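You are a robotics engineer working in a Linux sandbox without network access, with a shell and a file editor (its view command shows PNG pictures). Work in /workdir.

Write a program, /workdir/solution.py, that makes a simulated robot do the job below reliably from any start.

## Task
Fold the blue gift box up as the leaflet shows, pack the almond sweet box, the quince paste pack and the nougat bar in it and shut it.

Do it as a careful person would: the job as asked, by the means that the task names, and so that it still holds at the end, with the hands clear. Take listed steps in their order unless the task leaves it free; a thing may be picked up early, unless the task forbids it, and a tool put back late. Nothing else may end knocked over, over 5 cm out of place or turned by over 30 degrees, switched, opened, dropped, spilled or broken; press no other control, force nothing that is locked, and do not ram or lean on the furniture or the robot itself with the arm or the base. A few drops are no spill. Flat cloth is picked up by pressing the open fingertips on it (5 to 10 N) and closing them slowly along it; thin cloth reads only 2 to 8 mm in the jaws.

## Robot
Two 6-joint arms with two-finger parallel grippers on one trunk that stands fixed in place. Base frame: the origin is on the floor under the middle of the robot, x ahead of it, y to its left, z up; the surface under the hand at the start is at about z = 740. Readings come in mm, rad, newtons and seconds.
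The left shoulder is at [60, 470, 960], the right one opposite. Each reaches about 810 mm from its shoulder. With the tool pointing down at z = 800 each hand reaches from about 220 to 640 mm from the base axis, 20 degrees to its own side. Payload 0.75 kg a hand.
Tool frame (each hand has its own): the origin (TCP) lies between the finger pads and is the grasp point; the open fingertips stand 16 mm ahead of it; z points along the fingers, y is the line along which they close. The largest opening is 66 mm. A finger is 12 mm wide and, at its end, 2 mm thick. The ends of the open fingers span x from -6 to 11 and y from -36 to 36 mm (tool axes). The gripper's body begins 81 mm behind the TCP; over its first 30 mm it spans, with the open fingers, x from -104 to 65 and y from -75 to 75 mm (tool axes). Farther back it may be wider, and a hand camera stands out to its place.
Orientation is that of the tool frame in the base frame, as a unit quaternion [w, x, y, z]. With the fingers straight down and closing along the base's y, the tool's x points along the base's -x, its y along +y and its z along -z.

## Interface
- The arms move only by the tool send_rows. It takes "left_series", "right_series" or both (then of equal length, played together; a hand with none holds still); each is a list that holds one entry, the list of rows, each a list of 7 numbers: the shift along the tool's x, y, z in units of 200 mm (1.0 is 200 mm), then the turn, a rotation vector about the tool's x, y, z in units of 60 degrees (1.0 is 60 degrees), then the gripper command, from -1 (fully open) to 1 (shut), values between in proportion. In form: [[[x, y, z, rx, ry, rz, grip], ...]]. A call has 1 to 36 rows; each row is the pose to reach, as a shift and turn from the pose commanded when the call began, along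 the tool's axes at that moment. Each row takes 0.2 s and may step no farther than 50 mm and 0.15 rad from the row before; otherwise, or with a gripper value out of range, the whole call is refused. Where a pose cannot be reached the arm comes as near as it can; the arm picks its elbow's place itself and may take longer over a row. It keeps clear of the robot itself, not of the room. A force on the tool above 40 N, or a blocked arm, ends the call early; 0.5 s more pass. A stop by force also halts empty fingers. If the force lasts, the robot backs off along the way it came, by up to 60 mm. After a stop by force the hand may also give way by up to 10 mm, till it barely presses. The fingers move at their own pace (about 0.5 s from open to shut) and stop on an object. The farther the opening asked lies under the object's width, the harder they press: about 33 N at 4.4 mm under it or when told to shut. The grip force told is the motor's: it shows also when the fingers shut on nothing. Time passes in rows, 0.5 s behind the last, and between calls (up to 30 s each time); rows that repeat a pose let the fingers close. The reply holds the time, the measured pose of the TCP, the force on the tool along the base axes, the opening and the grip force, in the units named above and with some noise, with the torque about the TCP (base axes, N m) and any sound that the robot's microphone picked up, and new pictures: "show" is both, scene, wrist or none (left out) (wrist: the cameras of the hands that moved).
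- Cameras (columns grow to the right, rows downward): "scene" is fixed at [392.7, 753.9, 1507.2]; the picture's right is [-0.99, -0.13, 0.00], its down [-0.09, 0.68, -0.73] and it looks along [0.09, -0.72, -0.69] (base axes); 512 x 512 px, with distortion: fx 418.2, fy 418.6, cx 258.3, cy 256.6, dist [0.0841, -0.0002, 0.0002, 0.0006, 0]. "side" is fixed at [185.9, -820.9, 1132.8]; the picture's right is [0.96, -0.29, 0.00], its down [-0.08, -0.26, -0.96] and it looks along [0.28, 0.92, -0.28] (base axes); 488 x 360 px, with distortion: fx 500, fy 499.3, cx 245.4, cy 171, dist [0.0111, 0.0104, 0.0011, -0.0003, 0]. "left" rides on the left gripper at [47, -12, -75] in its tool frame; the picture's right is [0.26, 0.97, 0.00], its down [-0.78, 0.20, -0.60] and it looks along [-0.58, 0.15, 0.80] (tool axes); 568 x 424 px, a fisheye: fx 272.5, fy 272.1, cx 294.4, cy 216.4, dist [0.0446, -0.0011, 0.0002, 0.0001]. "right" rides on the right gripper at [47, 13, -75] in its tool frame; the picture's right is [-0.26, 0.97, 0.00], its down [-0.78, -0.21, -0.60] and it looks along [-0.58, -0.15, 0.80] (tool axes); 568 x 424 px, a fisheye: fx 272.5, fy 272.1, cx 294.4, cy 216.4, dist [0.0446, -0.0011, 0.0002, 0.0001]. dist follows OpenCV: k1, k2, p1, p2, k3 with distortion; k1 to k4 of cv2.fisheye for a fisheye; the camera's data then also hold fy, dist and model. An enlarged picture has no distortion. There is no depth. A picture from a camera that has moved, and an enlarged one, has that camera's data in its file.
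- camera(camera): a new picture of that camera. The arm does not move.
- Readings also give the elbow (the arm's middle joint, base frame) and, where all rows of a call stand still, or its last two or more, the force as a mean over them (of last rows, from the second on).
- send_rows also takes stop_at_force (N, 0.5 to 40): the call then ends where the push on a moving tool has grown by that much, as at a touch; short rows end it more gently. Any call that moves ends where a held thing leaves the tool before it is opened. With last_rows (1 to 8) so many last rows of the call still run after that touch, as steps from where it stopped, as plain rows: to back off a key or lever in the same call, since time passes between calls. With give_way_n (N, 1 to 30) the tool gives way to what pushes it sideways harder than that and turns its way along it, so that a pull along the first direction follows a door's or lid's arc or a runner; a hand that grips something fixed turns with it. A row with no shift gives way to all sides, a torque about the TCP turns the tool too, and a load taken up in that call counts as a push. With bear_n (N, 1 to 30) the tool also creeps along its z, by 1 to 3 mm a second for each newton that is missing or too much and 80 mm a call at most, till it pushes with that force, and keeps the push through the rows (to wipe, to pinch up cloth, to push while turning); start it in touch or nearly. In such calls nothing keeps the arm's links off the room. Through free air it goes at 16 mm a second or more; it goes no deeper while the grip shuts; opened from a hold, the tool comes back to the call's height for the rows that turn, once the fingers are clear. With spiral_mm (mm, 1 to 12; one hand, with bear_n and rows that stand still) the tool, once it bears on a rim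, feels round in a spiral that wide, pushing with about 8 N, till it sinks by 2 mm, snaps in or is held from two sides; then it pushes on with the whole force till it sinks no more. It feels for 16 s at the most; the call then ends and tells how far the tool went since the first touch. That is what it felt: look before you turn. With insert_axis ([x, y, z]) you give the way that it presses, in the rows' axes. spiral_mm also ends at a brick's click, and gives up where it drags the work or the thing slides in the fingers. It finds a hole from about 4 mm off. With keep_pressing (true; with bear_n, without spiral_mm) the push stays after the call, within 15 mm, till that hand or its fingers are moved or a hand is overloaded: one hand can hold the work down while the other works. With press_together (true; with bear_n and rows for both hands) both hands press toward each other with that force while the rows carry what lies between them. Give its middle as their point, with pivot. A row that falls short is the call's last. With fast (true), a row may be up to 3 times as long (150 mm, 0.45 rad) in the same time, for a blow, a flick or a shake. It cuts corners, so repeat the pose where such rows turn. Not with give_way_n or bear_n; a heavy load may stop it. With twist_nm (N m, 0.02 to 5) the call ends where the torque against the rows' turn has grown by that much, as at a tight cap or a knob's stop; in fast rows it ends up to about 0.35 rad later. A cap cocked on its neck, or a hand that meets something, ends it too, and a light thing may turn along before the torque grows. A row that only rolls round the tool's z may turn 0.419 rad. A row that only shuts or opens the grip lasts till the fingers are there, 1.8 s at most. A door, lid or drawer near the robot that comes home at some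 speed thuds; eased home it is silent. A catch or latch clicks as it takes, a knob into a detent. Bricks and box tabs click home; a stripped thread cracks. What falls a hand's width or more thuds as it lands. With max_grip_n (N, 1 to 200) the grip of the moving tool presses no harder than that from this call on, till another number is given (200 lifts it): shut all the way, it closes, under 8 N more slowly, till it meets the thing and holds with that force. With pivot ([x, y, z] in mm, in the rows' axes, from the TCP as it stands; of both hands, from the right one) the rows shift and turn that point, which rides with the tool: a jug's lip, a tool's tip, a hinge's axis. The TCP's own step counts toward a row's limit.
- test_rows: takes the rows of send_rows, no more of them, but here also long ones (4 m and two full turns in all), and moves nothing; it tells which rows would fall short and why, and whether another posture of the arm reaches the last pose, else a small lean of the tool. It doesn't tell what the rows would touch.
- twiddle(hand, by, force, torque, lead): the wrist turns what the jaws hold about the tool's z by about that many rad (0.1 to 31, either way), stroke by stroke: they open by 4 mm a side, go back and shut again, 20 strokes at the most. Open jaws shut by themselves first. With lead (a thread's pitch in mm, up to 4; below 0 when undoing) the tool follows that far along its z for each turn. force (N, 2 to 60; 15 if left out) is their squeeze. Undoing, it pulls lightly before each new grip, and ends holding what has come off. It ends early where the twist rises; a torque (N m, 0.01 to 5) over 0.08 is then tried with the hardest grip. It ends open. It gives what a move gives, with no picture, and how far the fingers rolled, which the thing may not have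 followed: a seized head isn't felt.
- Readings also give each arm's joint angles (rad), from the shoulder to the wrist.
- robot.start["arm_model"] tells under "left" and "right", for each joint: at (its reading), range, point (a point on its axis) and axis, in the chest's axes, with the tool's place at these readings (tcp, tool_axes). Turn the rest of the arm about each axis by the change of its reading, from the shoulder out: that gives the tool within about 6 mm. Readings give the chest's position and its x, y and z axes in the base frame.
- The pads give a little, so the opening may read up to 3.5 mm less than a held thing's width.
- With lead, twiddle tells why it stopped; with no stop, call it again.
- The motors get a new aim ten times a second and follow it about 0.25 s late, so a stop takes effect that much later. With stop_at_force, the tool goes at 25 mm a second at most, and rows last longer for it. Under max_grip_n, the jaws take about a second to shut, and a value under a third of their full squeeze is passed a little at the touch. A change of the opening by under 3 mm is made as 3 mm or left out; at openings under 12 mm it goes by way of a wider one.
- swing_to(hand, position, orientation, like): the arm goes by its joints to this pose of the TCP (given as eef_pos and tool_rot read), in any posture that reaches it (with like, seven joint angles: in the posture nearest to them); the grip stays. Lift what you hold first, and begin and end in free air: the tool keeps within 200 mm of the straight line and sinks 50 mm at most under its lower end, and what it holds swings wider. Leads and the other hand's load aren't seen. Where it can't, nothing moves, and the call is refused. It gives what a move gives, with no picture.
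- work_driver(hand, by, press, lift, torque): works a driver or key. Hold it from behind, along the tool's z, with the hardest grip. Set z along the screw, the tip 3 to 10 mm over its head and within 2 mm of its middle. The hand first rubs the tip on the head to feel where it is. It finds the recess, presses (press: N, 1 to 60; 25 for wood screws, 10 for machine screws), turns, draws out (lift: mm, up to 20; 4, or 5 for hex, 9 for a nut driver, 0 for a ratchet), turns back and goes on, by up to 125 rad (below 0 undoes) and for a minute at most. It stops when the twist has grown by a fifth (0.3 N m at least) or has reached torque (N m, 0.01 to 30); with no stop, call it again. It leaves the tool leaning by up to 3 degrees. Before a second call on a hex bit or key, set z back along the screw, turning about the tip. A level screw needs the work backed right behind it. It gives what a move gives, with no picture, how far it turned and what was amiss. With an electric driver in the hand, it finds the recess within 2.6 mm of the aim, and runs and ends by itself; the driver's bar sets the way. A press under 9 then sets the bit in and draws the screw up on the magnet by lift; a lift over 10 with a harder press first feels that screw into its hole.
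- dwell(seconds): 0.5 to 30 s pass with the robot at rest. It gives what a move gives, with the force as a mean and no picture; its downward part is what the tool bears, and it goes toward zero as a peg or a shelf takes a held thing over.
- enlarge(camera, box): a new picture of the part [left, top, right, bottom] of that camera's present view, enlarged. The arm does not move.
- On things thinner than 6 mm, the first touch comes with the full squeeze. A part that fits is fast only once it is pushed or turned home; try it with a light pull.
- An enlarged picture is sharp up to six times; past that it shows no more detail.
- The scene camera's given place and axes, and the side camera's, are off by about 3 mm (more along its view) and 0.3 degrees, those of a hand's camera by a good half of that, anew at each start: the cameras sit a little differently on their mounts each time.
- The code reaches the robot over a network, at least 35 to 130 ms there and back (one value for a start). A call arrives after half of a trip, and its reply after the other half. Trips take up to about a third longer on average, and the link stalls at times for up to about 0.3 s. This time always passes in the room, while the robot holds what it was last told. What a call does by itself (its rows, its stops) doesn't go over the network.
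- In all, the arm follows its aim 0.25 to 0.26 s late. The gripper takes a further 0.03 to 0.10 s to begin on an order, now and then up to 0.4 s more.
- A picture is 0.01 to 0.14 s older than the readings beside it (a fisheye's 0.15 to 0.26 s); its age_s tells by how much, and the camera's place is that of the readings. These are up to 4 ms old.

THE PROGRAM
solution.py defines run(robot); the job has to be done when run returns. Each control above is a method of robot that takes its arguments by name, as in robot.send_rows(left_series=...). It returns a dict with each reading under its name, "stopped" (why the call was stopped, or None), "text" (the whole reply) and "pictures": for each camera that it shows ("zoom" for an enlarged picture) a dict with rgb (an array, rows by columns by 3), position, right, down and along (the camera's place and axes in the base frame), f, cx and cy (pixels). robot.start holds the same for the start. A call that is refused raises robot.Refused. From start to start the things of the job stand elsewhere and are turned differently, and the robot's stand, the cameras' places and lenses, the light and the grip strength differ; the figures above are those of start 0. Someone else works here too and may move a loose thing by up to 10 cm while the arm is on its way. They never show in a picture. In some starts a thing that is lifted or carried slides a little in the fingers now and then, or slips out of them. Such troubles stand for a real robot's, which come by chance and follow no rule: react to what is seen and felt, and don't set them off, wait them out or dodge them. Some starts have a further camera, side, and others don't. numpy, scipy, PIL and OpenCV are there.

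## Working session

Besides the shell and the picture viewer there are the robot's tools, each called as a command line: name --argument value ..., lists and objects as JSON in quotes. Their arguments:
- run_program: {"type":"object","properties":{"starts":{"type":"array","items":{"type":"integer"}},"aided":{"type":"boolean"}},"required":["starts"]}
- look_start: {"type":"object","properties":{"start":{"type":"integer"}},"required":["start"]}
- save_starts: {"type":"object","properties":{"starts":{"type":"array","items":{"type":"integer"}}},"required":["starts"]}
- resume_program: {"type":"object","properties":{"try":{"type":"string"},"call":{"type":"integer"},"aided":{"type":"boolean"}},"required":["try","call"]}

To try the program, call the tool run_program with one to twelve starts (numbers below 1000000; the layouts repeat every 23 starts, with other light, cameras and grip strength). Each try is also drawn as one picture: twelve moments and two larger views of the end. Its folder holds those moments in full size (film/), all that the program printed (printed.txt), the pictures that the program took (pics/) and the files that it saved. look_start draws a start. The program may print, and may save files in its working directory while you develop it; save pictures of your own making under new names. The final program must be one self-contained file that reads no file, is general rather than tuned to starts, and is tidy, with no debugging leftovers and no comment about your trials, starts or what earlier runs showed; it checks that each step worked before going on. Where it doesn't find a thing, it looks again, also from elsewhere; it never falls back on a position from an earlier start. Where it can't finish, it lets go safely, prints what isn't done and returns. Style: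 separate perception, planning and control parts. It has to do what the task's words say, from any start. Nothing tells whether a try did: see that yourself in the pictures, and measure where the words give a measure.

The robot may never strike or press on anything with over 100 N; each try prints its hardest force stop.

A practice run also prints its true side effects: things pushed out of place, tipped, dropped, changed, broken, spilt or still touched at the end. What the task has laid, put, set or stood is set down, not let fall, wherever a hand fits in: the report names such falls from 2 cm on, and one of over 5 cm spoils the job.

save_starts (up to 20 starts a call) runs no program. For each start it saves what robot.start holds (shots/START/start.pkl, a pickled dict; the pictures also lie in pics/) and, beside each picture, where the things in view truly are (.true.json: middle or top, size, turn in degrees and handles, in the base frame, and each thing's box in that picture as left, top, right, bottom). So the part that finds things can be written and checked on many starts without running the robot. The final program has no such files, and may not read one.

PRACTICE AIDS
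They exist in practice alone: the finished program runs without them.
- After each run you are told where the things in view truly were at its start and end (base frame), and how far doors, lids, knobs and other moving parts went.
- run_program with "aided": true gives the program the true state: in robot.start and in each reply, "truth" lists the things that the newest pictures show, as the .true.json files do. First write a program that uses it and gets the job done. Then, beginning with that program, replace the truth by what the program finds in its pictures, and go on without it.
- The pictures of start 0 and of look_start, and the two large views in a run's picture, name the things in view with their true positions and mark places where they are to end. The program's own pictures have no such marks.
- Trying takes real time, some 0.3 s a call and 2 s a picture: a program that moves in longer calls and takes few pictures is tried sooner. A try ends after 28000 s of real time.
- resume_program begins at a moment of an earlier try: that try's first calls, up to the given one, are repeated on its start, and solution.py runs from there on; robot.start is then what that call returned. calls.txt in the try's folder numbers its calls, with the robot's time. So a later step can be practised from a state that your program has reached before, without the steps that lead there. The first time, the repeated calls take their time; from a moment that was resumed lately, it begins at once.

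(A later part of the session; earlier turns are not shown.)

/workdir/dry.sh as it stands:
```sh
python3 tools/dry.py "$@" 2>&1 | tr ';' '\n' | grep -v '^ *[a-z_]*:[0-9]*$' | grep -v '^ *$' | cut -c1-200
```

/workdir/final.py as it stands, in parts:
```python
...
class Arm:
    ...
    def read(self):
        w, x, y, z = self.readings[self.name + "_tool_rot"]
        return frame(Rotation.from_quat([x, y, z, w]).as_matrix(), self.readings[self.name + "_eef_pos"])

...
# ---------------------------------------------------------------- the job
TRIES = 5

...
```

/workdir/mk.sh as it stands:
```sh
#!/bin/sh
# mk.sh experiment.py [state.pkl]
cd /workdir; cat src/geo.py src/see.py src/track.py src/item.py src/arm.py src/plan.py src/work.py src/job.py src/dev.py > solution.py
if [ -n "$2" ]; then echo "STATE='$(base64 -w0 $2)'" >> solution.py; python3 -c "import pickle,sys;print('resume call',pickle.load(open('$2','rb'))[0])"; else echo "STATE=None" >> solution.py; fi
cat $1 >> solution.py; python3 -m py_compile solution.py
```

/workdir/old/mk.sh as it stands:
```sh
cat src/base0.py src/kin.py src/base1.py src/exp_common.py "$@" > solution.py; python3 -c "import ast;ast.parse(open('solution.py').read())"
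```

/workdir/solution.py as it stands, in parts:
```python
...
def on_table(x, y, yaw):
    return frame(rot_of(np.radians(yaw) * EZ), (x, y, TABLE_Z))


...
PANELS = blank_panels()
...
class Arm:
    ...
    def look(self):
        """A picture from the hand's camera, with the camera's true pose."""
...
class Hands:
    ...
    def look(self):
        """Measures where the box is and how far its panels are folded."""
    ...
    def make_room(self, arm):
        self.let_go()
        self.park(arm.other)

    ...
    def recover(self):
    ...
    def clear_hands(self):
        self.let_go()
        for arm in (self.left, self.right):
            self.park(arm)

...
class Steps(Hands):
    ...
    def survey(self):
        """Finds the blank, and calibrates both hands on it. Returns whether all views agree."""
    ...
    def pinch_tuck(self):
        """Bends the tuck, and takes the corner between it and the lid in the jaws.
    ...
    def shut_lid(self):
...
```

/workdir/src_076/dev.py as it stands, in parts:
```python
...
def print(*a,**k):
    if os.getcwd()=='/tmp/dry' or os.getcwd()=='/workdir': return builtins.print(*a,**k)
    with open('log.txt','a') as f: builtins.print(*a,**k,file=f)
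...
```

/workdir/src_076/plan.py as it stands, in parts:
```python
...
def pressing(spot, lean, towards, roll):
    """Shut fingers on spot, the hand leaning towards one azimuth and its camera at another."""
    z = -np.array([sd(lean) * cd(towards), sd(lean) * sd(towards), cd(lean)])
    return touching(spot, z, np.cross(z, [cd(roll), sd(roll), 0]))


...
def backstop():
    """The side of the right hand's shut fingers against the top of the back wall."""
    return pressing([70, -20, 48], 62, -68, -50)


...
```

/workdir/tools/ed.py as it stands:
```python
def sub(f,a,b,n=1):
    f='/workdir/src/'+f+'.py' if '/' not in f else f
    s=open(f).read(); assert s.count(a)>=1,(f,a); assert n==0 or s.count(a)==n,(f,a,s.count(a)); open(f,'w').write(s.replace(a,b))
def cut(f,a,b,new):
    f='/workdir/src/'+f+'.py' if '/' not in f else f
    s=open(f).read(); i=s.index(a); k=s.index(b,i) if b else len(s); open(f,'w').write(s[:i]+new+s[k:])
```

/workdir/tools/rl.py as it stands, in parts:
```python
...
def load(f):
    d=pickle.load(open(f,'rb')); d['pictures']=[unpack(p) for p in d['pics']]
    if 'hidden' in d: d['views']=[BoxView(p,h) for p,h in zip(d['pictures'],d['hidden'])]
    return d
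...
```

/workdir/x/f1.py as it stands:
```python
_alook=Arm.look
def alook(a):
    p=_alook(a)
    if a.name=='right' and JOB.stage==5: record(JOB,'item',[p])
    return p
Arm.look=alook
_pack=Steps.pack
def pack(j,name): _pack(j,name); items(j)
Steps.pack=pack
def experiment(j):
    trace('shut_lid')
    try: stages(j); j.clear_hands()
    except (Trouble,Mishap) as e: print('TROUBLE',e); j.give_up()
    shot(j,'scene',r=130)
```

```bash
cd /workdir; python3 - <<'E'
exec(open('/workdir/tools/ed.py').read())
sub('plan','pressing([70, -20, 48], 62, -68, -50)','pressing([69.5, -30, 48], 56, -73, 20)')
E
grep -n "def backstop" -A3 src/plan.py; cat src/work.py
```

```text
319:def backstop():
320-    """The side of the right hand's shut fingers against the top of the back wall."""
321-    return pressing([69.5, -30, 48], 56, -73, 20)
322-


# ---------------------------------------------------------------- control: moves that all steps share
HOLD_FORCE = 26.0


class Hands:
    """Both arms, and what is known of the box."""

    def __init__(self, robot):
        self.link = Link(robot)
        self.left, self.right = Arm(self.link, "left"), Arm(self.link, "right")
        self.left.other, self.right.other = self.right, self.left
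        self.box = on_table(350, 150, 0)
        self.angles = dict.fromkeys(PANELS, 0.0)  # of the creases, as expected after the last move
        self.seen = dict(self.angles)  # and as at the last look
        self.locked = set()  # panels that can no longer move
        self.stations = stations_for(self.box)
        self.contents = {}  # the places, in the box frame, of the items that are packed or on their way
        self.pictures = []  # of the last look
        self.holder = None  # the arm that holds the box
        self.false_alarm = False

    def packed_bodies(self):
        return [apply(self.box @ place, item_corners(name, 3)) for name, place in self.contents.items()]

    def view(self, arm, hidden=()):
        return BoxView(arm.look(), [*arm.other.bodies(), *self.packed_bodies(), *hidden])

    def look(self):
        """Measures where the box is and how far its panels are folded."""
        held = self.holder is not None
        if self.holder is self.left:
            self.let_go()
        before = {name: angle for name, angle in self.seen.items() if abs(angle - self.angles[name]) > 10}
        free = [name for name in PANELS if name in before or abs(self.angles[name]) > 5 and name not in self.locked]
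        views, agreement = [], 0
        for goal in box_views(self.left.chain, self.right.goal, self.box, self.angles):
            self.fly(self.left, goal, gap=FULL_GAP)
            views.append(self.view(self.left))
            if len(views) > 1:
                box, angles, agreement = track_box(views, self.box, self.angles, free, before, held)
                if agreement > 0.9:
                    break
        if agreement < 0.7:
            raise Trouble("the box cannot be made out")
        self.false_alarm &= apart(box, self.box) < 8
        self.box, self.angles, self.seen = box, angles, dict(angles)
        self.pictures = [view.picture for view in views]

    def glance(self, arm, hidden=()):
        """Makes sure, just before a touch, that a box which no hand holds is still where it was."""
        if self.holder is None and not self.false_alarm:
            agreement, area = self.view(arm, hidden).agreement(self.box, self.angles)
            if area > 3000 and agreement < 0.8:
                self.false_alarm = True
                raise Mishap("the box seems to have been moved")
        self.false_alarm = False

    def fly(self, arm, goal, then=(), **options):
        """Takes a hand to a pose in free air, over the box and the board."""
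        obstacles = np.vstack([box_points(self.box, self.angles), box_points(self.box, self.seen), BOARD_SIDE])
        arm.move([*arched(arm.route(goal), obstacles), goal, *then], **options)

    def approach(self, arm, before, pose, gap):
        """Takes a hand to a pose at the box, by way of one before it."""
        self.fly(arm, before, gap=gap)
        self.glance(arm)
        arm.move(pose)

    def park(self, arm):
        if np.linalg.norm((arm.goal - parked(arm.name))[:3, 3]) > 20:
            self.fly(arm, parked(arm.name), gap=FULL_GAP)

    def take(self, arm, hold, gap=30, from_above=False):
        """Grips a panel; hold is the hand's pose in the box frame."""
        pose = self.box @ hold
        self.approach(arm, raised(pose, 50) if from_above else drawn_back(pose, 45), pose, gap)
        arm.settle()
        arm.jaws(0, rows=4)
        if not 1 < arm.gap < 13:
            raise Mishap("the jaws have not shut on the card")

    def release(self, arm, by):
        arm.jaws(30)
        arm.move(drawn_back(arm.goal, by))

    def lift_off(self, arm, by=90):
        arm.move([arm.goal, raised(arm.goal, 12), drawn_back(raised(arm.goal, 12), by)])

    def hold_down(self, arm, spot):
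        """Presses the floor to the table with shut fingers, so that the box cannot slide."""
        if self.holder is not arm:
            self.make_room(arm)
            pose = self.box @ spot
            self.approach(arm, drawn_back(pose, 110), raised(pose, 6), 0)
            arm.bear(pose, HOLD_FORCE)
            self.holder = arm

    def hold_front(self, arm, v=-22, force=8):
        """Grips the front wall and presses it down."""
        if self.holder is not arm:
            self.make_room(arm)
            self.take(arm, front_grip(arm.name, v), from_above=True)
            arm.move(arm.goal, push=-force * EZ)
            self.holder = arm

    def make_room(self, arm):
        self.let_go()
        self.park(arm.other)

    def let_go(self):
        """The hand that holds the box leaves it."""
        arm, self.holder = self.holder, None
        if arm is None:
            return
        if arm.height < 15 or arm.gap < 1:
            self.lift_off(arm)
        else:
            arm.move(arm.goal)
            arm.jaws(30)
            arm.move([raised(arm.goal, 40), frame(pos=60 * EZ - 10 * self.box[:3, 0]) @ arm.goal])
        if arm is self.right:
            self.park(arm)

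    def withdraw(self):
        """After a mishap: a hand that was at work opens and backs away."""
        for arm in (self.left, self.right):
            if arm is not self.holder:
                arm.forget_aim()
                arm.jaws(np.clip(arm.gap + 12, 30, FULL_GAP), max_grip_n=200)
                for back, up in ((25, 5), (40, 25)) if arm.height < 200 else ():
                    try:
                        arm.move(raised(drawn_back(arm.goal, back), up), step=12)
                    except Mishap:
                        arm.jaws(FULL_GAP)
        if self.holder is not self.right:
            self.park(self.right)

    def recover(self):
        for _ in range(3):
            try:
                self.withdraw()
                return self.look()
            except Mishap as mishap:
                print(f"Backing away: {mishap}")
        raise Trouble("the hands cannot get clear")

    def clear_hands(self):
        self.let_go()
        for arm in (self.left, self.right):
            self.park(arm)

    def give_up(self):
        """Lets go of everything, as far as that can be done."""
        for step in (self.withdraw, self.clear_hands):
            try:
                step()
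            except (Mishap, Trouble) as trouble:
                print(f"Letting go: {trouble}")

    def drag(self, places):
        """Slides the flat blank under the fingertips of both hands."""
        way, ways, pushes = [self.box] + spaced(self.box, places, 12, 0.08), {}, {}
        spots, rolls = drag_grips((self.left.chain, self.right.chain), way, self.angles)
        for arm, spot, roll in zip((self.left, self.right), spots, rolls):
            track = np.array([apply(place, spot) for place in way])
            start, *ways[arm] = (dragging(arm.chain, point, roll) for point in track)
            self.approach(arm, raised(start, 60), raised(start, 6), 0)
            push = arm.bear(start, 17)
            if arm.force[2] < 9 and (arm.pose - start)[2, 3] > 4.5:
                raise Mishap(f"the {arm.name} hand does not bear on the blank")
            headings = [step / max(np.linalg.norm(step), 2) for step in np.diff(track, axis=0)]
            # Leaning fingers that are pushed ahead press harder by themselves.
            pushes[arm] = [5.5 * heading - push * np.clip(1 - 1.6 * heading @ pose[:3, 2], 0.5, 1) * EZ
                           for heading, pose in zip(headings, ways[arm])]
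            self.holder = self.left
        self.holder = None
        try:
            move_together(ways, pushes)
        finally:
            self.box = place_from(spots, [apply(arm.pose, TIP * EZ) for arm in ways])
        move_together({arm: [raised(arm.goal, up) for up in (0, 0, 5, 12, 30)] for arm in ways},
                      {arm: [share * arm.push[2] * EZ for share in (1, 0.3, 0, 0, 0)] for arm in ways})
        self.park(self.right)

    def slide(self, arm, hold, places):
        """Grips a wall from above, and leads the box over the table."""
        self.take(arm, hold, gap=34, from_above=True)
        try:
            arm.move([place @ hold for place in spaced(self.box, places, 25, 0.1)], stay=1, carrying=True)
        finally:
            self.box = levelled(arm.pose @ inv(hold))
        self.holder = arm
        self.let_go()

    def bring(self, station, near):
        """Brings the box to a station, unless it is so near there, by whatever can be held of it so far."""
        flat, covered = self.angles["front"] < 45, self.contents and self.angles["lid"] > -8
        for tolerance in (near, 10, 12, 16, 20):
            places = way_to(self.stations[station], self.box)
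            if covered or apart(self.box, places[-1]) < tolerance * (1.6 if flat else 1):
                return
            if "left outer" in self.locked:
                self.make_room(self.right)
                self.slide(self.right, front_grip("right", 25), places)
            else:
                self.make_room(self.left)
                if "right outer" in self.locked:
                    self.slide(self.left, side_grip(), places)
                elif flat:
                    self.drag(places)
                else:
                    self.slide(self.left, gripping("front", self.angles, (-97, 35), (1, 0)), places)
            self.look()
        raise Trouble("the box cannot be brought to where the hands reach it")
```

```bash
cd /workdir; for d in runs/076_start*; do echo "== $d $(tail -1 $d/calls.txt | cut -c1-80)"; cat $d/printed.txt; done; (sh mk.sh x/f1.py; BOARD=-60 sh dry.sh | grep -v "DRY\|pinch\|down" | tail -15)
```

```text
== runs/076_start106 841 1816.4 s send_rows
Trying to fold the left ears and outer wall: the box seems to have been moved
Trying to pack the nougat bar: the nougat bar has been moved
The box is folded, packed and shut.
== runs/076_start107 910 2004.7 s send_rows
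Trying to fold the panel 'lid': the box seems to have been moved
Trying to fold the panel 'lid': the tuck flap has slipped out of the jaws
Trying to fold the panel 'lid': the tuck flap has slipped out of the jaws
Trying to fold the panel 'lid': the tuck flap has slipped out of the jaws
Trying to fold the panel 'lid': the tuck flap has slipped out of the jaws
Stopped: could not fold the panel 'lid'. Not done: shut the lid.
== runs/076_start108 813 1789.4 s send_rows
The box is folded, packed and shut.
== runs/076_start109 729 1569.2 s send_rows
The box is folded, packed and shut.
== runs/076_start110 712 1522.6 s send_rows
Trying to pack the nougat bar: the nougat bar has been moved
Trying to pack the nougat bar: the nougat bar has been moved
Trying to pack the nougat bar: the nougat bar has been moved
Trying to pack the nougat bar: the nougat bar has been moved
Trying to pack the nougat bar: the nougat bar has been moved
Stopped: could not pack the nougat bar. Not done: pack the sweets, fold the lid's wings and tuck flap, shut the lid.
== runs/076_start111 739 1638.5 s send_rows
Trying to pack the quince paste pack: the quince paste pack has been moved
The box is folded, packed and shut.
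== runs/076_start112 768 1729.0 s send_rows
The box is folded, packed and shut.
== runs/076_start113 800 1758.0 s send_rows
The box is folded, packed and shut.
== runs/076_start114 756 1605.3 s send_rows
The box is folded, packed and shut.
== runs/076_start115 823 1772.7 s send_rows
Trying to pack the almond sweet box: the almond sweet box has been moved
The box is folded, packed and shut.
== runs/076_start116 803 1750.1 s send_rows
The box is folded, packed and shut.
== runs/076_start117 755 1634.4 s send_rows
The box is folded, packed and shut.
== 0 t=5
== 1 t=160
== 2 t=270
== 3 t=475
== 4 t=692
   far a 0.90
   far q 0.90
   far n 0.90
== 5 t=837
== 6 t=1011
== 7 t=1052
time 1055.2000000000803
```

```bash
cd /workdir; sed -n 270,325p src/plan.py; grep -n "def pressing" -A12 src/plan.py; grep -n "OutOfReach" -B8 -A3 src/arm.py | sed -n 1,80p
```

```text
    return at_side(side, pose @ frame(pos=[-TIP_MIDDLE, 0, 0]))


def front_grip(hand, v=-22):
    """The jaws on the front wall from above, the hand leaning to its own side."""
    return for_hand(hand, tool_at([-56.5, v, 43], leaning(33), -EX) @ frame(pos=[-TIP_MIDDLE, 0, 0]))


def side_grip():
    """The jaws on the finished right wall, from above."""
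    return for_hand("right", tool_at([-5, 85, 30], -EZ, -EY) @ frame(pos=[-TIP_MIDDLE, 0, 0]))


def tuck_grip(lid, tuck):
    """The jaws on the left corner of the tuck flap."""
    inwards = -np.array([cd(55), sd(55)])
    return gripping("tuck", {"back": 89, "lid": lid, "tuck": tuck}, (262.4, 49) + 16 * inwards, inwards)


def wing_grip(hand, lid, angle, rise=46):
    folded = {"back": 89, "lid": lid, "left wing": angle}
    return for_hand(hand, gripping("left wing", folded, (178, 100), (-sd(rise), -cd(rise)), -1))


def behind_wing(hand, lid, angle, radius, behind, gap, rise=26):
    """The front fingertip on the outer face of that hand's wing; the hand stands out to the side,
    so many degrees behind the lid's plane and risen along it."""
    folded = fold({"back": 89, "lid": lid, "left wing": angle})
    z = -folded["lid"][:3, :3] @ [sd(rise), cd(rise) * cd(behind), -cd(rise) * sd(behind)]
    y = -folded["lid"][:3, :3] @ [0, sd(behind), cd(behind)]
    pose = tool_at(apply(folded["left wing"], [186, 77.5 + radius, 0]), z, y, -gap / 2)
    return for_hand(hand, pose @ frame(pos=[-TIP_MIDDLE, 0, 0]))


def over_lid(spot, finger, lean, gap):
    """Open jaws over the lid's front edge, leaning to the front: the rear (1) or the front (-1)
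    fingertip at spot."""
    pose = tool_at(spot, [sd(lean), 0, -cd(lean)], EX, finger * gap / 2)
    return pose @ turn(EY, np.interp(lean, [-8, 12], [-22, 0]), TIP * EZ) @ frame(pos=[-TIP_MIDDLE, 0, 0])


def on_tuck(lid, tuck, lean, gap):
    return over_lid(apply(fold({"back": 89, "lid": lid, "tuck": tuck})["tuck"], [266, -12, 0]), -1, lean, gap)


def on_lid(lid, lean, behind, gap):
    return over_lid(apply(fold({"back": 89, "lid": lid})["lid"], [194, -12, 0]) + behind * EX, 1, lean, gap)


def backstop():
    """The side of the right hand's shut fingers against the top of the back wall."""
    return pressing([69.5, -30, 48], 56, -73, 20)


BOARD_HEIGHT = 12.0
# The parts of the table that are searched for an item, one after the other.
128:def pressing(spot, lean, towards, roll):
129-    """Shut fingers on spot, the hand leaning towards one azimuth and its camera at another."""
130-    z = -np.array([sd(lean) * cd(towards), sd(lean) * sd(towards), cd(lean)])
131-    return touching(spot, z, np.cross(z, [cd(roll), sd(roll), 0]))
132-
133-
134-def dragging(chain, spot, roll):
135-    """Shut fingers on a spot of the table, leaning towards their shoulder the more the farther it is."""
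136-    x, y, _ = chain.points[0] - spot
137-    azimuth = np.degrees(np.arctan2(y, x))
138-    return pressing(spot, np.interp(np.hypot(x, y), [330, 480, 730], [0, 8, 46]), azimuth, azimuth + roll)
139-
140-
7-LAG_DOWN = np.array([5.3, 17.0, 7.6, 3.5, 4.0, 6.0]) * 1e-3
8-STIFFNESS = np.array([80, 180, 180, 60, 80, 30]) * 1e3  # of the joints, N mm / rad
9-
10-
11-class Mishap(Exception):
12-    """A move that went wrong. The step may be tried again."""
13-
14-
15:class OutOfReach(Mishap):
16-    """A pose that the arm cannot take."""
17-
18-
--
251-        for _ in range(2):
252-            if np.linalg.norm(self.pose[:3, 3] - self.goal[:3, 3]) > within:
253-                self.move(self.goal, stay=1)
254-
255-    def route(self, goal):
256-        """Poses on the way to a goal in free air: the fingers on a straight line, the joints evenly."""
257-        first, last = self.q + self.offset, self.chain.posture(goal)
258-        if not self.chain.reaches(goal, last):
259:            raise OutOfReach(f"the {self.name} arm does not reach where it has to go")
260-        start, way = self.goal, []
261-        n = 2 + int(max(np.abs(last - first).max() / 0.1, np.linalg.norm(goal[:3, 3] - start[:3, 3]) / 33))
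262-        for s in np.linspace(0, 1, n):
```

```bash
cd /workdir; python3 - <<'E'
exec(open('/workdir/tools/ed.py').read())
sub('job','TRIES = 5','TRIES = 6')
E
python3 tools/final.py; python3 -c "import ast;ast.parse(open('solution.py').read())"; diff solution.py runs/076_start110/solution.py | head -150; wc solution.py
```

```text
2197 []
undefined set()
unused ['run', '__init__', '__init__', '__init__', '__init__', '__init__', '__init__'] []
658c658
<         peaks = (ink > 0.05) & (ink >= cv2.dilate(ink, np.ones((1, 7)))) & (np.abs(t) <= reach)
---
>         peaks = (ink > 0.1) & (ink >= cv2.dilate(ink, np.ones((1, 7)))) & (np.abs(t) <= reach)
1023c1023
<     return pressing([69.5, -30, 48], 56, -73, 20)
---
>     return pressing([70, -20, 48], 62, -68, -50)
1519c1519
<         if arm.height < 15 or arm.gap < 1:
---
>         if arm.height < 15:
1898c1898
<         """Bends the tuck, and takes the corner between it and the lid in the jaws. Returns the lid's angle.
---
>         """Bends the tuck, and takes the corner between it and the lid in the jaws.
1900c1900,1901
<         Unless the lid is nearly upright, the tuck's spring pushes the box away; so the other hand stands behind it.
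---
>         The push on the tuck slides the box unless the lid is nearly upright, or the other hand stops it.
>         Returns the lid's angle, and how far back the box may have slid.
1916c1917,1921
<         return at
---
>         if self.holder is None:
>             return at, 12
>         self.right.move(drawn_back(self.right.goal, 70))
>         self.holder = None
>         return at, 0
1920c1925
<         at, slid = self.pinch_tuck(), 12  # The hand keeps so far back, in case the box has slid.
---
>         at, slid = self.pinch_tuck()
1946c1951
<         self.let_go()
---
>         self.park(self.right)
1949,1952c1954
<         """An item's pose from close looks at a place, or None if it is not near there.
< 
<         Of poses that fit only in part, the one nearest to the board's height is taken.
<         """
---
>         """An item's pose from a close look at a place, or None if it is not near there."""
1954c1956
<         doubtful, guesses = [], [raised(place, TABLE_Z + height - place[2, 3]) for height in (BOARD_HEIGHT, 0)]
---
>         best, guesses = (None, 0), [raised(place, TABLE_Z + height - place[2, 3]) for height in (BOARD_HEIGHT, 0)]
1957,1962c1959,1962
<             found, share = locate_item(arm.look(), name, guesses, 110)
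<             if share > 0.8:
<                 return found
<             if found is not None:
<                 doubtful.append(found)
<         return min(doubtful, key=lambda found: abs(found[2, 3] - TABLE_Z - BOARD_HEIGHT), default=None)
---
>             best = max(best, locate_item(arm.look(), name, guesses, 110), key=lambda found: found[1])
>             if best[1] > 0.8:
>                 break
>         return best[0]
1976,1994d1975
<     def close_in(self, name, place):
<         """Brings the open jaws over an item, aiming anew till two looks agree. Returns the pose for the grip."""
<         arm = self.right
<         for _ in range(3):
<             grip = picking(arm.chain, place, ITEMS[name].size)
<             self.fly(arm, drawn_back(grip, 60), then=[drawn_back(grip, 24)])
<             found, _ = locate_item(arm.look(), name, [place], 20)
<             if found is None:
<                 arm.move(drawn_back(grip, 60))
<                 found = self.inspect(name, place)
<                 if found is None:
<                     break
<                 self.fly(arm, drawn_back(grip, 60))
<             if np.linalg.norm((found - place)[:3, 3]) < 8:
<                 return found @ inv(place) @ grip
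<             arm.move(drawn_back(grip, 60))
<             place = found
<         raise Mishap(f"the {name} is not where it was seen")
< 
1997c1978,1988
<         arm, grip = self.right, self.close_in(name, place)
---
>         arm, size = self.right, ITEMS[name].size
>         grip = picking(arm.chain, place, size)
>         self.fly(arm, drawn_back(grip, 60), then=[drawn_back(grip, 24)])
>         found, _ = locate_item(arm.look(), name, [place], 20)
>         if found is None:
>             arm.move(drawn_back(grip, 60))
>             found = self.inspect(name, place)
>             self.fly(arm, drawn_back(grip, 60))
>         if found is None or np.linalg.norm((found - place)[:3, 3]) > 8:
>             raise Mishap(f"the {name} has been moved")
>         grip = found @ inv(place) @ grip
2068c2059
< TRIES = 6
---
> TRIES = 5
  2197  13424 104428 solution.py
```

```bash
cd /workdir; cat dry.sh; cat mk.sh; cat x/f1.py | head -40
```

```text
python3 tools/dry.py "$@" 2>&1 | tr ';' '\n' | grep -v '^ *[a-z_]*:[0-9]*$' | grep -v '^ *$' | cut -c1-200
#!/bin/sh
# mk.sh experiment.py [state.pkl]
cd /workdir; cat src/geo.py src/see.py src/track.py src/item.py src/arm.py src/plan.py src/work.py src/job.py src/dev.py > solution.py
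if [ -n "$2" ]; then echo "STATE='$(base64 -w0 $2)'" >> solution.py; python3 -c "import pickle,sys;print('resume call',pickle.load(open('$2','rb'))[0])"; else echo "STATE=None" >> solution.py; fi
cat $1 >> solution.py; python3 -m py_compile solution.py
_alook=Arm.look
def alook(a):
    p=_alook(a)
    if a.name=='right' and JOB.stage==5: record(JOB,'item',[p])
    return p
Arm.look=alook
_pack=Steps.pack
def pack(j,name): _pack(j,name); items(j)
Steps.pack=pack
def experiment(j):
    trace('shut_lid')
    try: stages(j); j.clear_hands()
    except (Trouble,Mishap) as e: print('TROUBLE',e); j.give_up()
    shot(j,'scene',r=130)
```

```bash
cd /workdir; cat tools/dry.py | head -120
```

```text
"""kinematic dry run of solution.py (dev only): reach, limits, table/platform/hand clearance"""
import pickle,sys,os,base64,inspect
exec(open('/workdir/tools/srch.py').read())
from scipy.spatial import cKDTree
ns={'__name__':'sol'}; exec(compile(open('/workdir/solution.py').read(),'solution.py','exec'),ns)
class Mock:
    class Refused(Exception): pass
    def __init__(s):
        s.start=dict(ST); s.t=0; s.n=0
        if ns.get('STATE'):
            _,st,arms,start,rd=pickle.loads(base64.b64decode(ns['STATE'])); s.start.update(rd); s.start.update({k:v for k,v in start.items() if k!='pictures'}); s.off={h:arms[h]['offset'] for h in HANDS}
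        else: s.off={h:np.zeros(6) for h in HANDS}
        s.ch={h:Chain(s.start['arm_model'][h],np.array(s.start['chest position'])) for h in HANDS}
        s.q={h:np.array(s.start[h+'_joint angles'])[[0,1,3,4,5,6]] for h in HANDS}; s.cmd={h:s.ch[h].pose(s.q[h]) for h in HANDS}; s.gap={h:66 for h in HANDS}
        s.start.pop('truth',None); s.key=None; s.board=float(os.environ.get('BOARD',10))
    def out(s):
        o={'time_s':s.t,'stopped':None,'text':'','pictures':ST['pictures']}
        for h in HANDS:
            P=s.ch[h].pose(s.q[h]); o[h+'_eef_pos']=P[:3,3]; o[h+'_tool_rot']=np.roll(Rotation.from_matrix(P[:3,:3]).as_quat(),1)
            o[h+'_joint angles']=np.insert(s.q[h],2,0); o[h+'_finger_gap']=s.gap[h]; o[h+'_wrist_force']=[0,0,17]; o[h+'_grasp_force']=3
        return o
    def body(s,h):
        P,pts,_=s.ch[h].links(s.q[h]+s.off[h]); G={k:apply(P,v[::3]) for k,v in parts(s.gap[h],h).items()}
        G['fore']=np.array([pts[2]*a+pts[4]*(1-a) for a in np.linspace(0,1,15)]); return G
    def send_rows(s,**kw):
        s.n+=1; bad={}
        def flag(k,v):
            bad[k]=min(bad.get(k,1e9),v)
        for h in HANDS:
            if h+'_series' not in kw: continue
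            rows=kw[h+'_series'][0]; assert len(rows)<=36; base=s.cmd[h]; o=s.body('left' if h=='right' else 'right'); tr={k:cKDTree(v) for k,v in o.items()}
            for r in rows:
                P=base@frame(rot_of(np.array(r[3:6])*np.pi/3),np.array(r[:3])*200); q=s.ch[h].solve(P,s.q[h]); s.gap[h]=max(2,(1-r[6])*33)
                if not s.ch[h].reaches(P,q): flag(h+' UNREACH q%s'%np.degrees(q).round(-1).astype(int),0)
                if np.abs(q-s.q[h]).max()>.45: flag(h+' jump J5=%d'%np.degrees(q[4]).round(-1),-np.degrees(np.abs(q-s.q[h]).max()))
                s.q[h]=q; s.cmd[h]=P; s.t+=.2
                for k,X in s.body(h).items():
                    rr=32 if k=='fore' else 0
                    if k[:2] not in('f+','f-') and X[:,2].min()-rr<752: flag(f'{h} {k}/table',X[:,2].min()-rr-740)
                    d=np.hypot(np.maximum(X[:,0]-PLAT[0],0),np.maximum(X[:,2]-PLAT[1],0)).min()-rr
                    if d<25: flag(f'{h} {k}/plat',d)
                    j=ns['JOB']
                    if k[:2] not in('f+','f-'):
                        key=str(j.angles)
                        if s.key!=key: s.key,s.tree=key,cloud([j.angles]) if any(abs(a)>3 for a in j.angles.values()) else None
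                        if s.tree is not None:
                            d,i=s.tree.query(apply(inv(j.box),X)); i=i[d.argmin()]; d=d.min()-rr
                            if d<10: flag(f'{h} {k}/{CLOUDN[i]}',d)
                    d=np.hypot(np.maximum(X[:,1]-s.board,0),np.maximum(X[:,2]-772,0)).min()
                    if d<8: flag(f'{h} {k}/board',d)
                    for k2,t in tr.items():
                        d=t.query(X)[0].min()-rr-(32 if k2=='fore' else 0)
                        if d<25: flag(f'{h} {k}/other {k2}',d)
        s.t+=.5
        if bad: print('   DRY',[f.function+':%d'%(f.lineno-f.frame.f_code.co_firstlineno) for f in inspect.stack(0) if f.function not in('send_rows','send','move','g','run','<module>','shift','travel','call','approach','fly')][:2],' | '.join(f'{k} {v:.0f}' for k,v in list(bad.items())[:5]))
        return s.out()
    def __getattr__(s,k): return lambda **kw: s.out()
os.makedirs('/tmp/dry',exist_ok=True); os.chdir('/tmp/dry')
ns['STIFFNESS']=ns['STIFFNESS']*(1 if '-k' in sys.argv else 1e6)
ns['sync']=lambda j,**k:None
def _look(j):
    if j.holder is j.left: j.let_go()
    for g in list(ns['box_views'](j.left.chain,j.right.goal,j.box,j.angles))[:int(os.environ.get('VIEWS',2))]: j.fly(j.left,g,gap=66)
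    j.angles={k:np.float64(v) for k,v in j.angles.items()}; j.seen=dict(j.angles)
ns['Hands'].look=_look; ns['Hands'].glance=lambda *a,**k:None; ns['record']=lambda *a,**k:None
def _survey(j):
    j.box=on_table(*eval(os.environ.get('AT','377,130,0'))); j.stations=ns['stations_for'](j.box)
    if 'OFF' in os.environ:
        for k,v in j.stations.items(): v[-1]=tuple(np.array(v[-1])+eval(os.environ['OFF']))
    return True
ns['Steps'].survey=_survey
_pr=ns['Steps'].press_rim
def _press(j,s): _pr(j,s); j.link.clicks+=1
ns['Steps'].is_packed=lambda j,n:n in j.contents
ns['Steps'].press_rim=_press
_take=ns['Arm'].jaws
ns['Steps'].holds=lambda j,n:True
def _spot(p,name,place,*a,**k):
    j=ns['JOB']; return 0.9,ns['true_item'](j,name)[0]
ns['spot_item']=_spot
ns['locate_item']=lambda p,name,g,*a,**k:(g[0],.9)
if '-v' not in sys.argv: ns['say']=lambda j,arm,tag='',*a,**k:print(tag,end='; ')
if 'UPTO' in os.environ: ns['experiment']=lambda j:ns['stages'](j,int(os.environ['UPTO']))
LOG=[]
if 'LOG' in os.environ:
    _mv=ns['Arm'].move
    def mv(self,goals,*a,**k):
        G=[goals] if isinstance(goals,np.ndarray) else list(goals); fs=[f.function for f in inspect.stack(0)][1:]; j=ns['JOB']
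        if not {'_look','park','find','drag'}&set(fs):
            if 'fly' in fs: G=G[-1:]
            B=j.box
            if 'slide' in fs[:1]: G=G[-1:]; B=ns['levelled'](G[0]@inv(inspect.stack(0)[1].frame.f_locals['hold']))
            name=[f for f in fs if f not in('move','fly','approach','through','settle','lift_off','take','release','lead_box','make_room','let_go')][0]
            st=min(ns['STATIONS'],key=lambda n:apart(B,on_table(*ns['STATIONS'][n][-1])))
            for g in G[::2]+G[-1:]:
                if np.linalg.norm((inv(B)@g)[:2,3])<(150 if name=='pack' else 900): LOG.append((st,self.name,name,inv(B)@g))
        return _mv(self,goals,*a,**k)
    ns['Arm'].move=mv
if 'FORCE' in os.environ:
    K=np.array([80,180,180,60,80,30])*1e3; _lead=ns['Arm'].lead
    def lead(self,poses,pushes):
        out,lag=_lead(self,poses,pushes); q=self.q; F=[]
        for P,C,push in zip(poses,out,pushes):
            q=self.chain.solve(P,q); qc=self.chain.solve(C,q); _,pts,ax=self.chain.links(q)
            F.append(np.linalg.solve(np.hstack([np.cross(ax,P[:3,3]-pts),ax]),K*(qc-q))[:3]+push)
        n=np.linalg.norm(F,axis=1); i=n.argmax()
        if n[i]>float(os.environ['FORCE']): print('FORCE',[f.function+':%d'%(f.lineno-f.frame.f_code.co_firstlineno) for f in inspect.stack(0) if f.function not in('lead','move','through')][:2],self.name,'row',i,'of',len(n),F[i].round(),round(n[i]),'push',np.round(pushes[i]))
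        return out,lag
    ns['Arm'].lead=lead
import atexit; atexit.register(lambda: LOG and pickle.dump(LOG,open('/tmp/log.pkl','wb')))
m=Mock(); ns['run'](m); print('\ntime',m.t)
```

```bash
cd /workdir; cp solution.py /tmp/final_candidate.py; cat > x/retry.py <<'E'
def experiment(j):
    j.survey(); 
    for x,y,yaw,lid,tuck in ((335,110,0,20,60),(365,105,-4,45,70),(388,101,-6,30,65),(372,120,4,55,80)):
        j.box=on_table(x,y,yaw)
        for n in PANELS: j.angles[n]=90.0
        j.angles.update(lid=lid,tuck=tuck); j.seen=dict(j.angles); j.locked=set(PANELS)-{'lid','tuck','left wing','right wing'}
        print('== case',x,y,yaw,lid)
        try:
            j.make_room(j.left); j.pinch_tuck(); j.angles.update(lid=lid,tuck=tuck); j.recover(); print('== recovered',j.holder and j.holder.name)
            j.shut_lid(); j.look(); print('== shut',j.holder)
        except Mishap as e: print('== MISHAP',e); j.recover()
    j.clear_hands()
E
sh mk.sh x/retry.py; BOARD=-60 sh dry.sh | tail -60; cp /tmp/final_candidate.py solution.py
```

```text
== case 335 110 0 20
== recovered right
   DRY ['park:2', 'let_go:12'] right UNREACH q[ 40  50  60  60  60 170] 0
   DRY ['park:2', 'let_go:12'] right UNREACH q[ 40  50  60  60  60 170] 0
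== shut None
== case 365 105 -4 45
== recovered right
== shut None
== case 388 101 -6 30
   DRY ['pinch_tuck:12', 'experiment:8'] right rail/board 7
== recovered right
   DRY ['let_go:8', 'make_room:1'] right rail/board 7
   DRY ['jaws:2', 'let_go:9'] right rail/board 7
   DRY ['park:2', 'let_go:12'] right UNREACH q[ 40  50  60  60  50 170] 0
   DRY ['pinch_tuck:12', 'lead_tuck_in:2'] right rail/board 7
   DRY ['let_go:8', 'shut_lid:12'] right rail/board 7
   DRY ['jaws:2', 'let_go:9'] right rail/board 7
   DRY ['park:2', 'let_go:12'] right UNREACH q[ 40  50  60  60  50 170] 0
== shut None
== case 372 120 4 55
   DRY ['pinch_tuck:12', 'experiment:8'] right UNREACH q[ 40  70  40  60  70 170] 0 | right UNREACH q[ 40  80  30  60  70 180] 0
== recovered right
   DRY ['let_go:8', 'make_room:1'] right UNREACH q[ 40  80  30  60  70 180] 0
   DRY ['jaws:2', 'let_go:9'] right UNREACH q[ 40  80  30  60  70 180] 0
   DRY ['let_go:10', 'make_room:1'] right UNREACH q[ 40  70  30  60  70 180] 0 | right UNREACH q[ 40  60  40  60  70 180] 0
   DRY ['park:2', 'let_go:12'] right UNREACH q[ 40  60  40  60  60 180] 0
   DRY ['pinch_tuck:12', 'lead_tuck_in:2'] right UNREACH q[ 40  70  40  60  70 170] 0 | right UNREACH q[ 40  80  30  60  70 180] 0
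   DRY ['let_go:8', 'shut_lid:12'] right UNREACH q[ 40  80  30  60  70 180] 0
   DRY ['jaws:2', 'let_go:9'] right UNREACH q[ 40  80  30  60  70 180] 0
   DRY ['let_go:10', 'shut_lid:12'] right UNREACH q[ 40  70  30  60  70 180] 0 | right UNREACH q[ 40  60  40  60  70 180] 0
   DRY ['park:2', 'let_go:12'] right UNREACH q[ 40  60  40  60  60 180] 0
== shut None
time 386.7999999999893
```

```bash
cd /workdir; ls -t /tmp/*.py x/*.py tools/*.py | head -8; cat $(ls -t /tmp/*.py | grep -v final_cand | head -1); grep -n "def ease" -A14 src/*.py; grep -n "def posture" -A14 src/*.py; grep -n "STATIONS" -A10 src/plan.py | head -40
```

```text
x/retry.py
/tmp/final_candidate.py
/tmp/c3.py
/tmp/c2.py
/tmp/c.py
/tmp/e.py
/tmp/ev3.py
/tmp/ev2.py
exec(open('/tmp/c2.py').read().split('O=[o')[0])
for a in [(-30,48,56,t,r) for t in(-76,-73) for r in(10,20,30,40)]+[(-30,48,56,-78,-160),(-35,48,56,-73,25),(-30,48,53,-73,25)]:
    o=one(a); print(a,o)
    X=apply(Bs[2]@pressing([68,*a[:2]],*a[2:]),RF); k=X[:,0].argmax(); print('    far',X[k])
X=apply(Bs[2]@backstop(),RF); print(X[X[:,0].argmax()])
src/plan.py:338:def ease(chain, pose):
src/plan.py-339-    """How far an arm at this pose is from its limits, from a straight wrist and from its stand (degrees)."""
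src/plan.py-340-    q = chain.posture(pose)
src/plan.py-341-    if not chain.reaches(pose, q):
src/plan.py-342-        return -90
src/plan.py-343-    limits = np.degrees(np.minimum(q - chain.range[:, 0], chain.range[:, 1] - q))
src/plan.py-344-    stand = (apply(chain.pose(q - chain.offset), HAND_BALLS[:, :3])[:, 0] - HAND_BALLS[:, 3]).min() - 170
src/plan.py-345-    return min(*limits, np.degrees(q[4]) - 14, stand / 2)
src/plan.py-346-
src/plan.py-347-
src/plan.py-348-def picking(chain, place, size):
src/plan.py-349-    """The hand's pose for an item: from one end or the other, tilted sideways as little as will do."""
src/plan.py-350-    def merit(option):
src/plan.py-351-        tilt, pose = option
src/plan.py-352-        return min(*(ease(chain, at) for at in (pose, raised(pose, 60), drawn_back(pose, 65))), 7) - abs(tilt) / 4
src/arm.py:81:    def posture(self, pose):
src/arm.py-82-        """The joint angles for a pose, with the elbow up and the wrist not flipped."""
src/arm.py-83-        q = self.solve(pose, self.at)
src/arm.py-84-        if q[4] < 0:
src/arm.py-85-            q = self.solve(pose, q * [1, 1, 1, 1, -1, 1] + [0, 0, 0, np.pi, 0, np.pi])
src/arm.py-86-        return np.radians(wrap(np.degrees(q)))
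src/arm.py-87-
src/arm.py-88-    def reaches(self, pose, q):
src/arm.py-89-        return (np.linalg.norm(self.pose(q)[:3, 3] - pose[:3, 3]) < 1
src/arm.py-90-                and (q > self.range[:, 0] + 0.04).all() and (q < self.range[:, 1] - 0.04).all())
src/arm.py-91-
src/arm.py-92-
src/arm.py-93-def spaced(start, goals, step, angle=0.11, least=1):
src/arm.py-94-    """Poses from start through the goals, at most step (mm) and angle (rad) apart."""
src/arm.py-95-    out = []
```

```bash
cd /workdir; cat tools/srch.py
```

```text
exec(open('/workdir/tools/lib.py').read())
from scipy.spatial import cKDTree
import itertools
def _fill(o,d=5):
    g=np.stack(np.meshgrid(np.arange(o[:,0].min(),o[:,0].max()+1,d),np.arange(o[:,1].min(),o[:,1].max()+1,d)),-1).reshape(-1,2)
    e=np.array([p for p,_ in edge_points(o,4)]+list(o)); P=np.vstack([g[poly_d(o,g)==0],e]); return np.c_[P,np.full(len(P),1.5)]
FILL={n:_fill(p[3]) for n,p in PANELS.items()}
def cloud(states,skip=()):
    out=[]; global CLOUDN; CLOUDN=[]
    for a in states:
        F=fold(a); N=[n for n in PANELS if np.abs(F[n]-np.eye(4)).max()>1e-6 and n not in skip]
        out+=[apply(F[n],FILL[n]) for n in N]; CLOUDN+=sum([[short(n)]*len(FILL[n]) for n in N],[])
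    return cKDTree(np.vstack(out))
_PC={}
def body(hand,gap):
    if (hand,gap) not in _PC:
        p=parts(gap,hand); p={k:v[::2] for k,v in p.items()}; _PC[hand,gap]=(np.vstack(list(p.values())),np.concatenate([[k]*len(v) for k,v in p.items()]))
    return _PC[hand,gap]
def hands_tree(L): return cKDTree(np.vstack([apply(P,body(h,g)[0]) for h,P,g in L]))
def score(hand,P,gap,B,tree=None,others=None,tipfree=0,reach=590):
    """returns dict of clearances"""
    W=B@P; q=CH[hand].posture(W)
    if not CH[hand].reaches(W,q): return None
    pts=CH[hand].links(q)[1]; X0,names=body(hand,gap); X=apply(P,X0); o={}
    if np.linalg.norm(pts[4]-pts[1])>reach: return None
    fore=np.array([pts[2]*s+pts[4]*(1-s) for s in np.linspace(0,1,10)])
    nf=X0[:,2]<-60; o['table']=X[nf,2].min()
    Xw=apply(B,X); f=lambda Y:np.hypot(np.maximum(Y[:,0]-PLAT[0],0),np.maximum(Y[:,2]-PLAT[1],0)).min()
    o['plat']=min(f(Xw),f(fore)-32)-15
    m=X0[:,2]<16-tipfree+1e-6
    if tree is not None:
        d=tree.query(X[m])[0]-1.5; o['box:'+names[m][d.argmin()]]=d.min()
    if others is not None: o['other']=others.query(X)[0].min()-15
    o['jl']=np.degrees(min((q-CH[hand].range[:,0]).min(),(CH[hand].range[:,1]-q).min()))*2
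    o['j5']=np.degrees(abs(q[4]))*2-20
    return o
def best(cands,n=6):
    R=[(min(o.values()),k,o) for k,o in cands if o]; R.sort(key=lambda r:-r[0])
    for s,k,o in R[:n]: print(round(s),k,{a:int(b) for a,b in o.items()})
def lean_pose(spot,lean,az,roll):
    """lean from vertical toward azimuth az (box frame); tool x toward azimuth roll"""
    z=-np.array([sd(lean)*cd(az),sd(lean)*sd(az),cd(lean)]); x=np.array([cd(roll),sd(roll),0])
    return touching(spot,z,np.cross(z,x))
```

```bash
cd /workdir; cat /tmp/c2.py; grep -n "def stations_for" -A22 src/plan.py; grep -n "def parked" -A6 src/plan.py; python3 - <<'E'
import json,glob
for f in sorted(glob.glob('shots/1??/pics/*scene.true.json'))[:3]+sorted(glob.glob('shots/[0-9]/pics/*scene.true.json'))[:3]:
    t=json.load(open(f)); print(f,[(o.get('name'),[round(x) for x in o.get('middle',o.get('top',[0,0,0]))],o.get('size')) for o in (t if isinstance(t,list) else t.get('things',[])) if 'gift' not in o.get('name','')][:12])
E
```

```text
exec(open('/tmp/c.py').read().split('out=[]')[0])
from multiprocessing import Pool
Bs=[on_table(335,100,-16),on_table(365,104,-9),on_table(388,101,-6),on_table(400,110,-3),on_table(425,100,-8)]
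RF=np.vstack(list(parts(0,'right').values()))
def one(a):
    v,z,lean,tow,roll=a; P=pressing([70,v,z],lean,tow,roll); X=apply(P,RF)
    low=apply(P,RB)[:,2].min()
    if low<30: return
    w=X[(X[:,1]>-88)&(X[:,2]<63)]; k=w[:,0].argmin(); du=61.5-w[k,0]; cv=w[k,1]
    X=X+du*EX; P=frame(pos=du*EX)@P
    u=X[(X[:,1]>-82)&(X[:,2]>=63)&(X[:,2]<175)]; lidc=((u[:,0]-58)*cd(12)+(u[:,2]-62)*sd(12)-1.5).min()
    if lidc<0 or cv<-42: return
    d=T.query(X[::2])[0].min()
    if d<26: return
    e=[round(min(ease(CH['right'],B@p) for p in (P,drawn_back(P,70)))) for B in Bs]
    if min(e[:3])>2: return (round(d),a,'u',round(70+du,1),'cv',round(cv),round(w[k,2]),e,'low',round(low),'lid',round(lidc),'y.u %.2f'%P[0,1])
O=[o for o in Pool(2).map(one,[(v,z,l,t,r) for v in(-20,-30) for z in (48,) for l in(50,56,62,68) for t in(-78,-73,-68) for r in range(-180,180,10)]) if o]
for o in sorted(O,key=lambda o:-(o[0]+min(o[7][3],3)*0.1+ (10 if o[7][4]>0 else 0)))[:30]: print(*o)
X=apply(backstop(),RF); w=X[(X[:,1]>-88)&(X[:,2]<63)]; print('now',w[w[:,0].argmin()])
68:def stations_for(blank):
69-    """Where the box has to stand for each part of the work, as (x, y, yaw), after the places on the way there.
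70-
71-    Edges are pried up against the table. That is sure to reach as far to the left as the blank did,
72-    and to be free as far to the right.
73-    """
74-    left = box_points(blank, {})[:, 1].max()
75-    flaps, ends = np.clip(left - 170, 155, 255), np.clip(left - 215, 108, 166)
76-    return {"flaps": [(340, flaps, np.interp(flaps, [155, 205], [-15, 0]))],
77-            "ends": [(345, flaps, 30), (380, ends, 90)],
78-            "back": [(385, 105, 90)],
79-            "right": [(368, 218, 158)],
80-            "left": [(410, 225, 150), (425, 215, 90), (410, 190, 30), (400, 135, -14)],
81-            "packing": [(335, 110, 50)],
82-            "lid": [(340, 104, -12)]}
83-
84-
85-# Points over the part of the table where the board with the sweets stands.
86-BOARD_SIDE = np.array([(x, y, TABLE_Z + 35) for x in range(280, 640, 30) for y in range(-400, 30, 30)])
87-
88-
89-def way_to(station, box):
90-    *via, goal = station
40:def parked(hand):
41-    return for_hand(hand, frame(rolled(0, 0, 0), [300, 400, 1040]))
42-
43-
44-# (lean outwards, lean away from the robot, roll, distance) of the views that calibrate a hand.
45-SURVEY = {"left": [(0, 0, 0, 300), (35, 0, 0, 210), (30, 20, -50, 220), (0, -25, -90, 210),
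46-                   (0, -20, 20, 220), (40, 0, 90, 230), (10, -10, 110, 200)],
shots/107/pics/000_scene.true.json [('almond sweet box', [0, 0, 0], [80.0, 45.0, 18.0]), ('quince paste pack', [0, 0, 0], [70.0, 40.0, 18.0]), ('nougat bar', [0, 0, 0], [95.0, 30.0, 20.0])]
shots/110/pics/000_scene.true.json [('almond sweet box', [0, 0, 0], [80.0, 45.0, 18.0]), ('quince paste pack', [0, 0, 0], [70.0, 40.0, 18.0]), ('nougat bar', [0, 0, 0], [95.0, 30.0, 20.0]), ('sweets board', [0, 0, 0], [150.0, 260.0, 12.0])]
shots/0/pics/000_scene.true.json [('almond sweet box', [0, 0, 0], [80.0, 45.0, 18.0]), ('quince paste pack', [0, 0, 0], [70.0, 40.0, 18.0]), ('nougat bar', [0, 0, 0], [95.0, 30.0, 20.0])]
shots/1/pics/000_scene.true.json [('almond sweet box', [0, 0, 0], [80.0, 45.0, 18.0]), ('quince paste pack', [0, 0, 0], [70.0, 40.0, 18.0]), ('nougat bar', [0, 0, 0], [95.0, 30.0, 20.0])]
shots/2/pics/000_scene.true.json [('almond sweet box', [0, 0, 0], [80.0, 45.0, 18.0]), ('quince paste pack', [0, 0, 0], [70.0, 40.0, 18.0]), ('nougat bar', [0, 0, 0], [95.0, 30.0, 20.0]), ('sweets board', [0, 0, 0], [150.0, 260.0, 12.0])]
```

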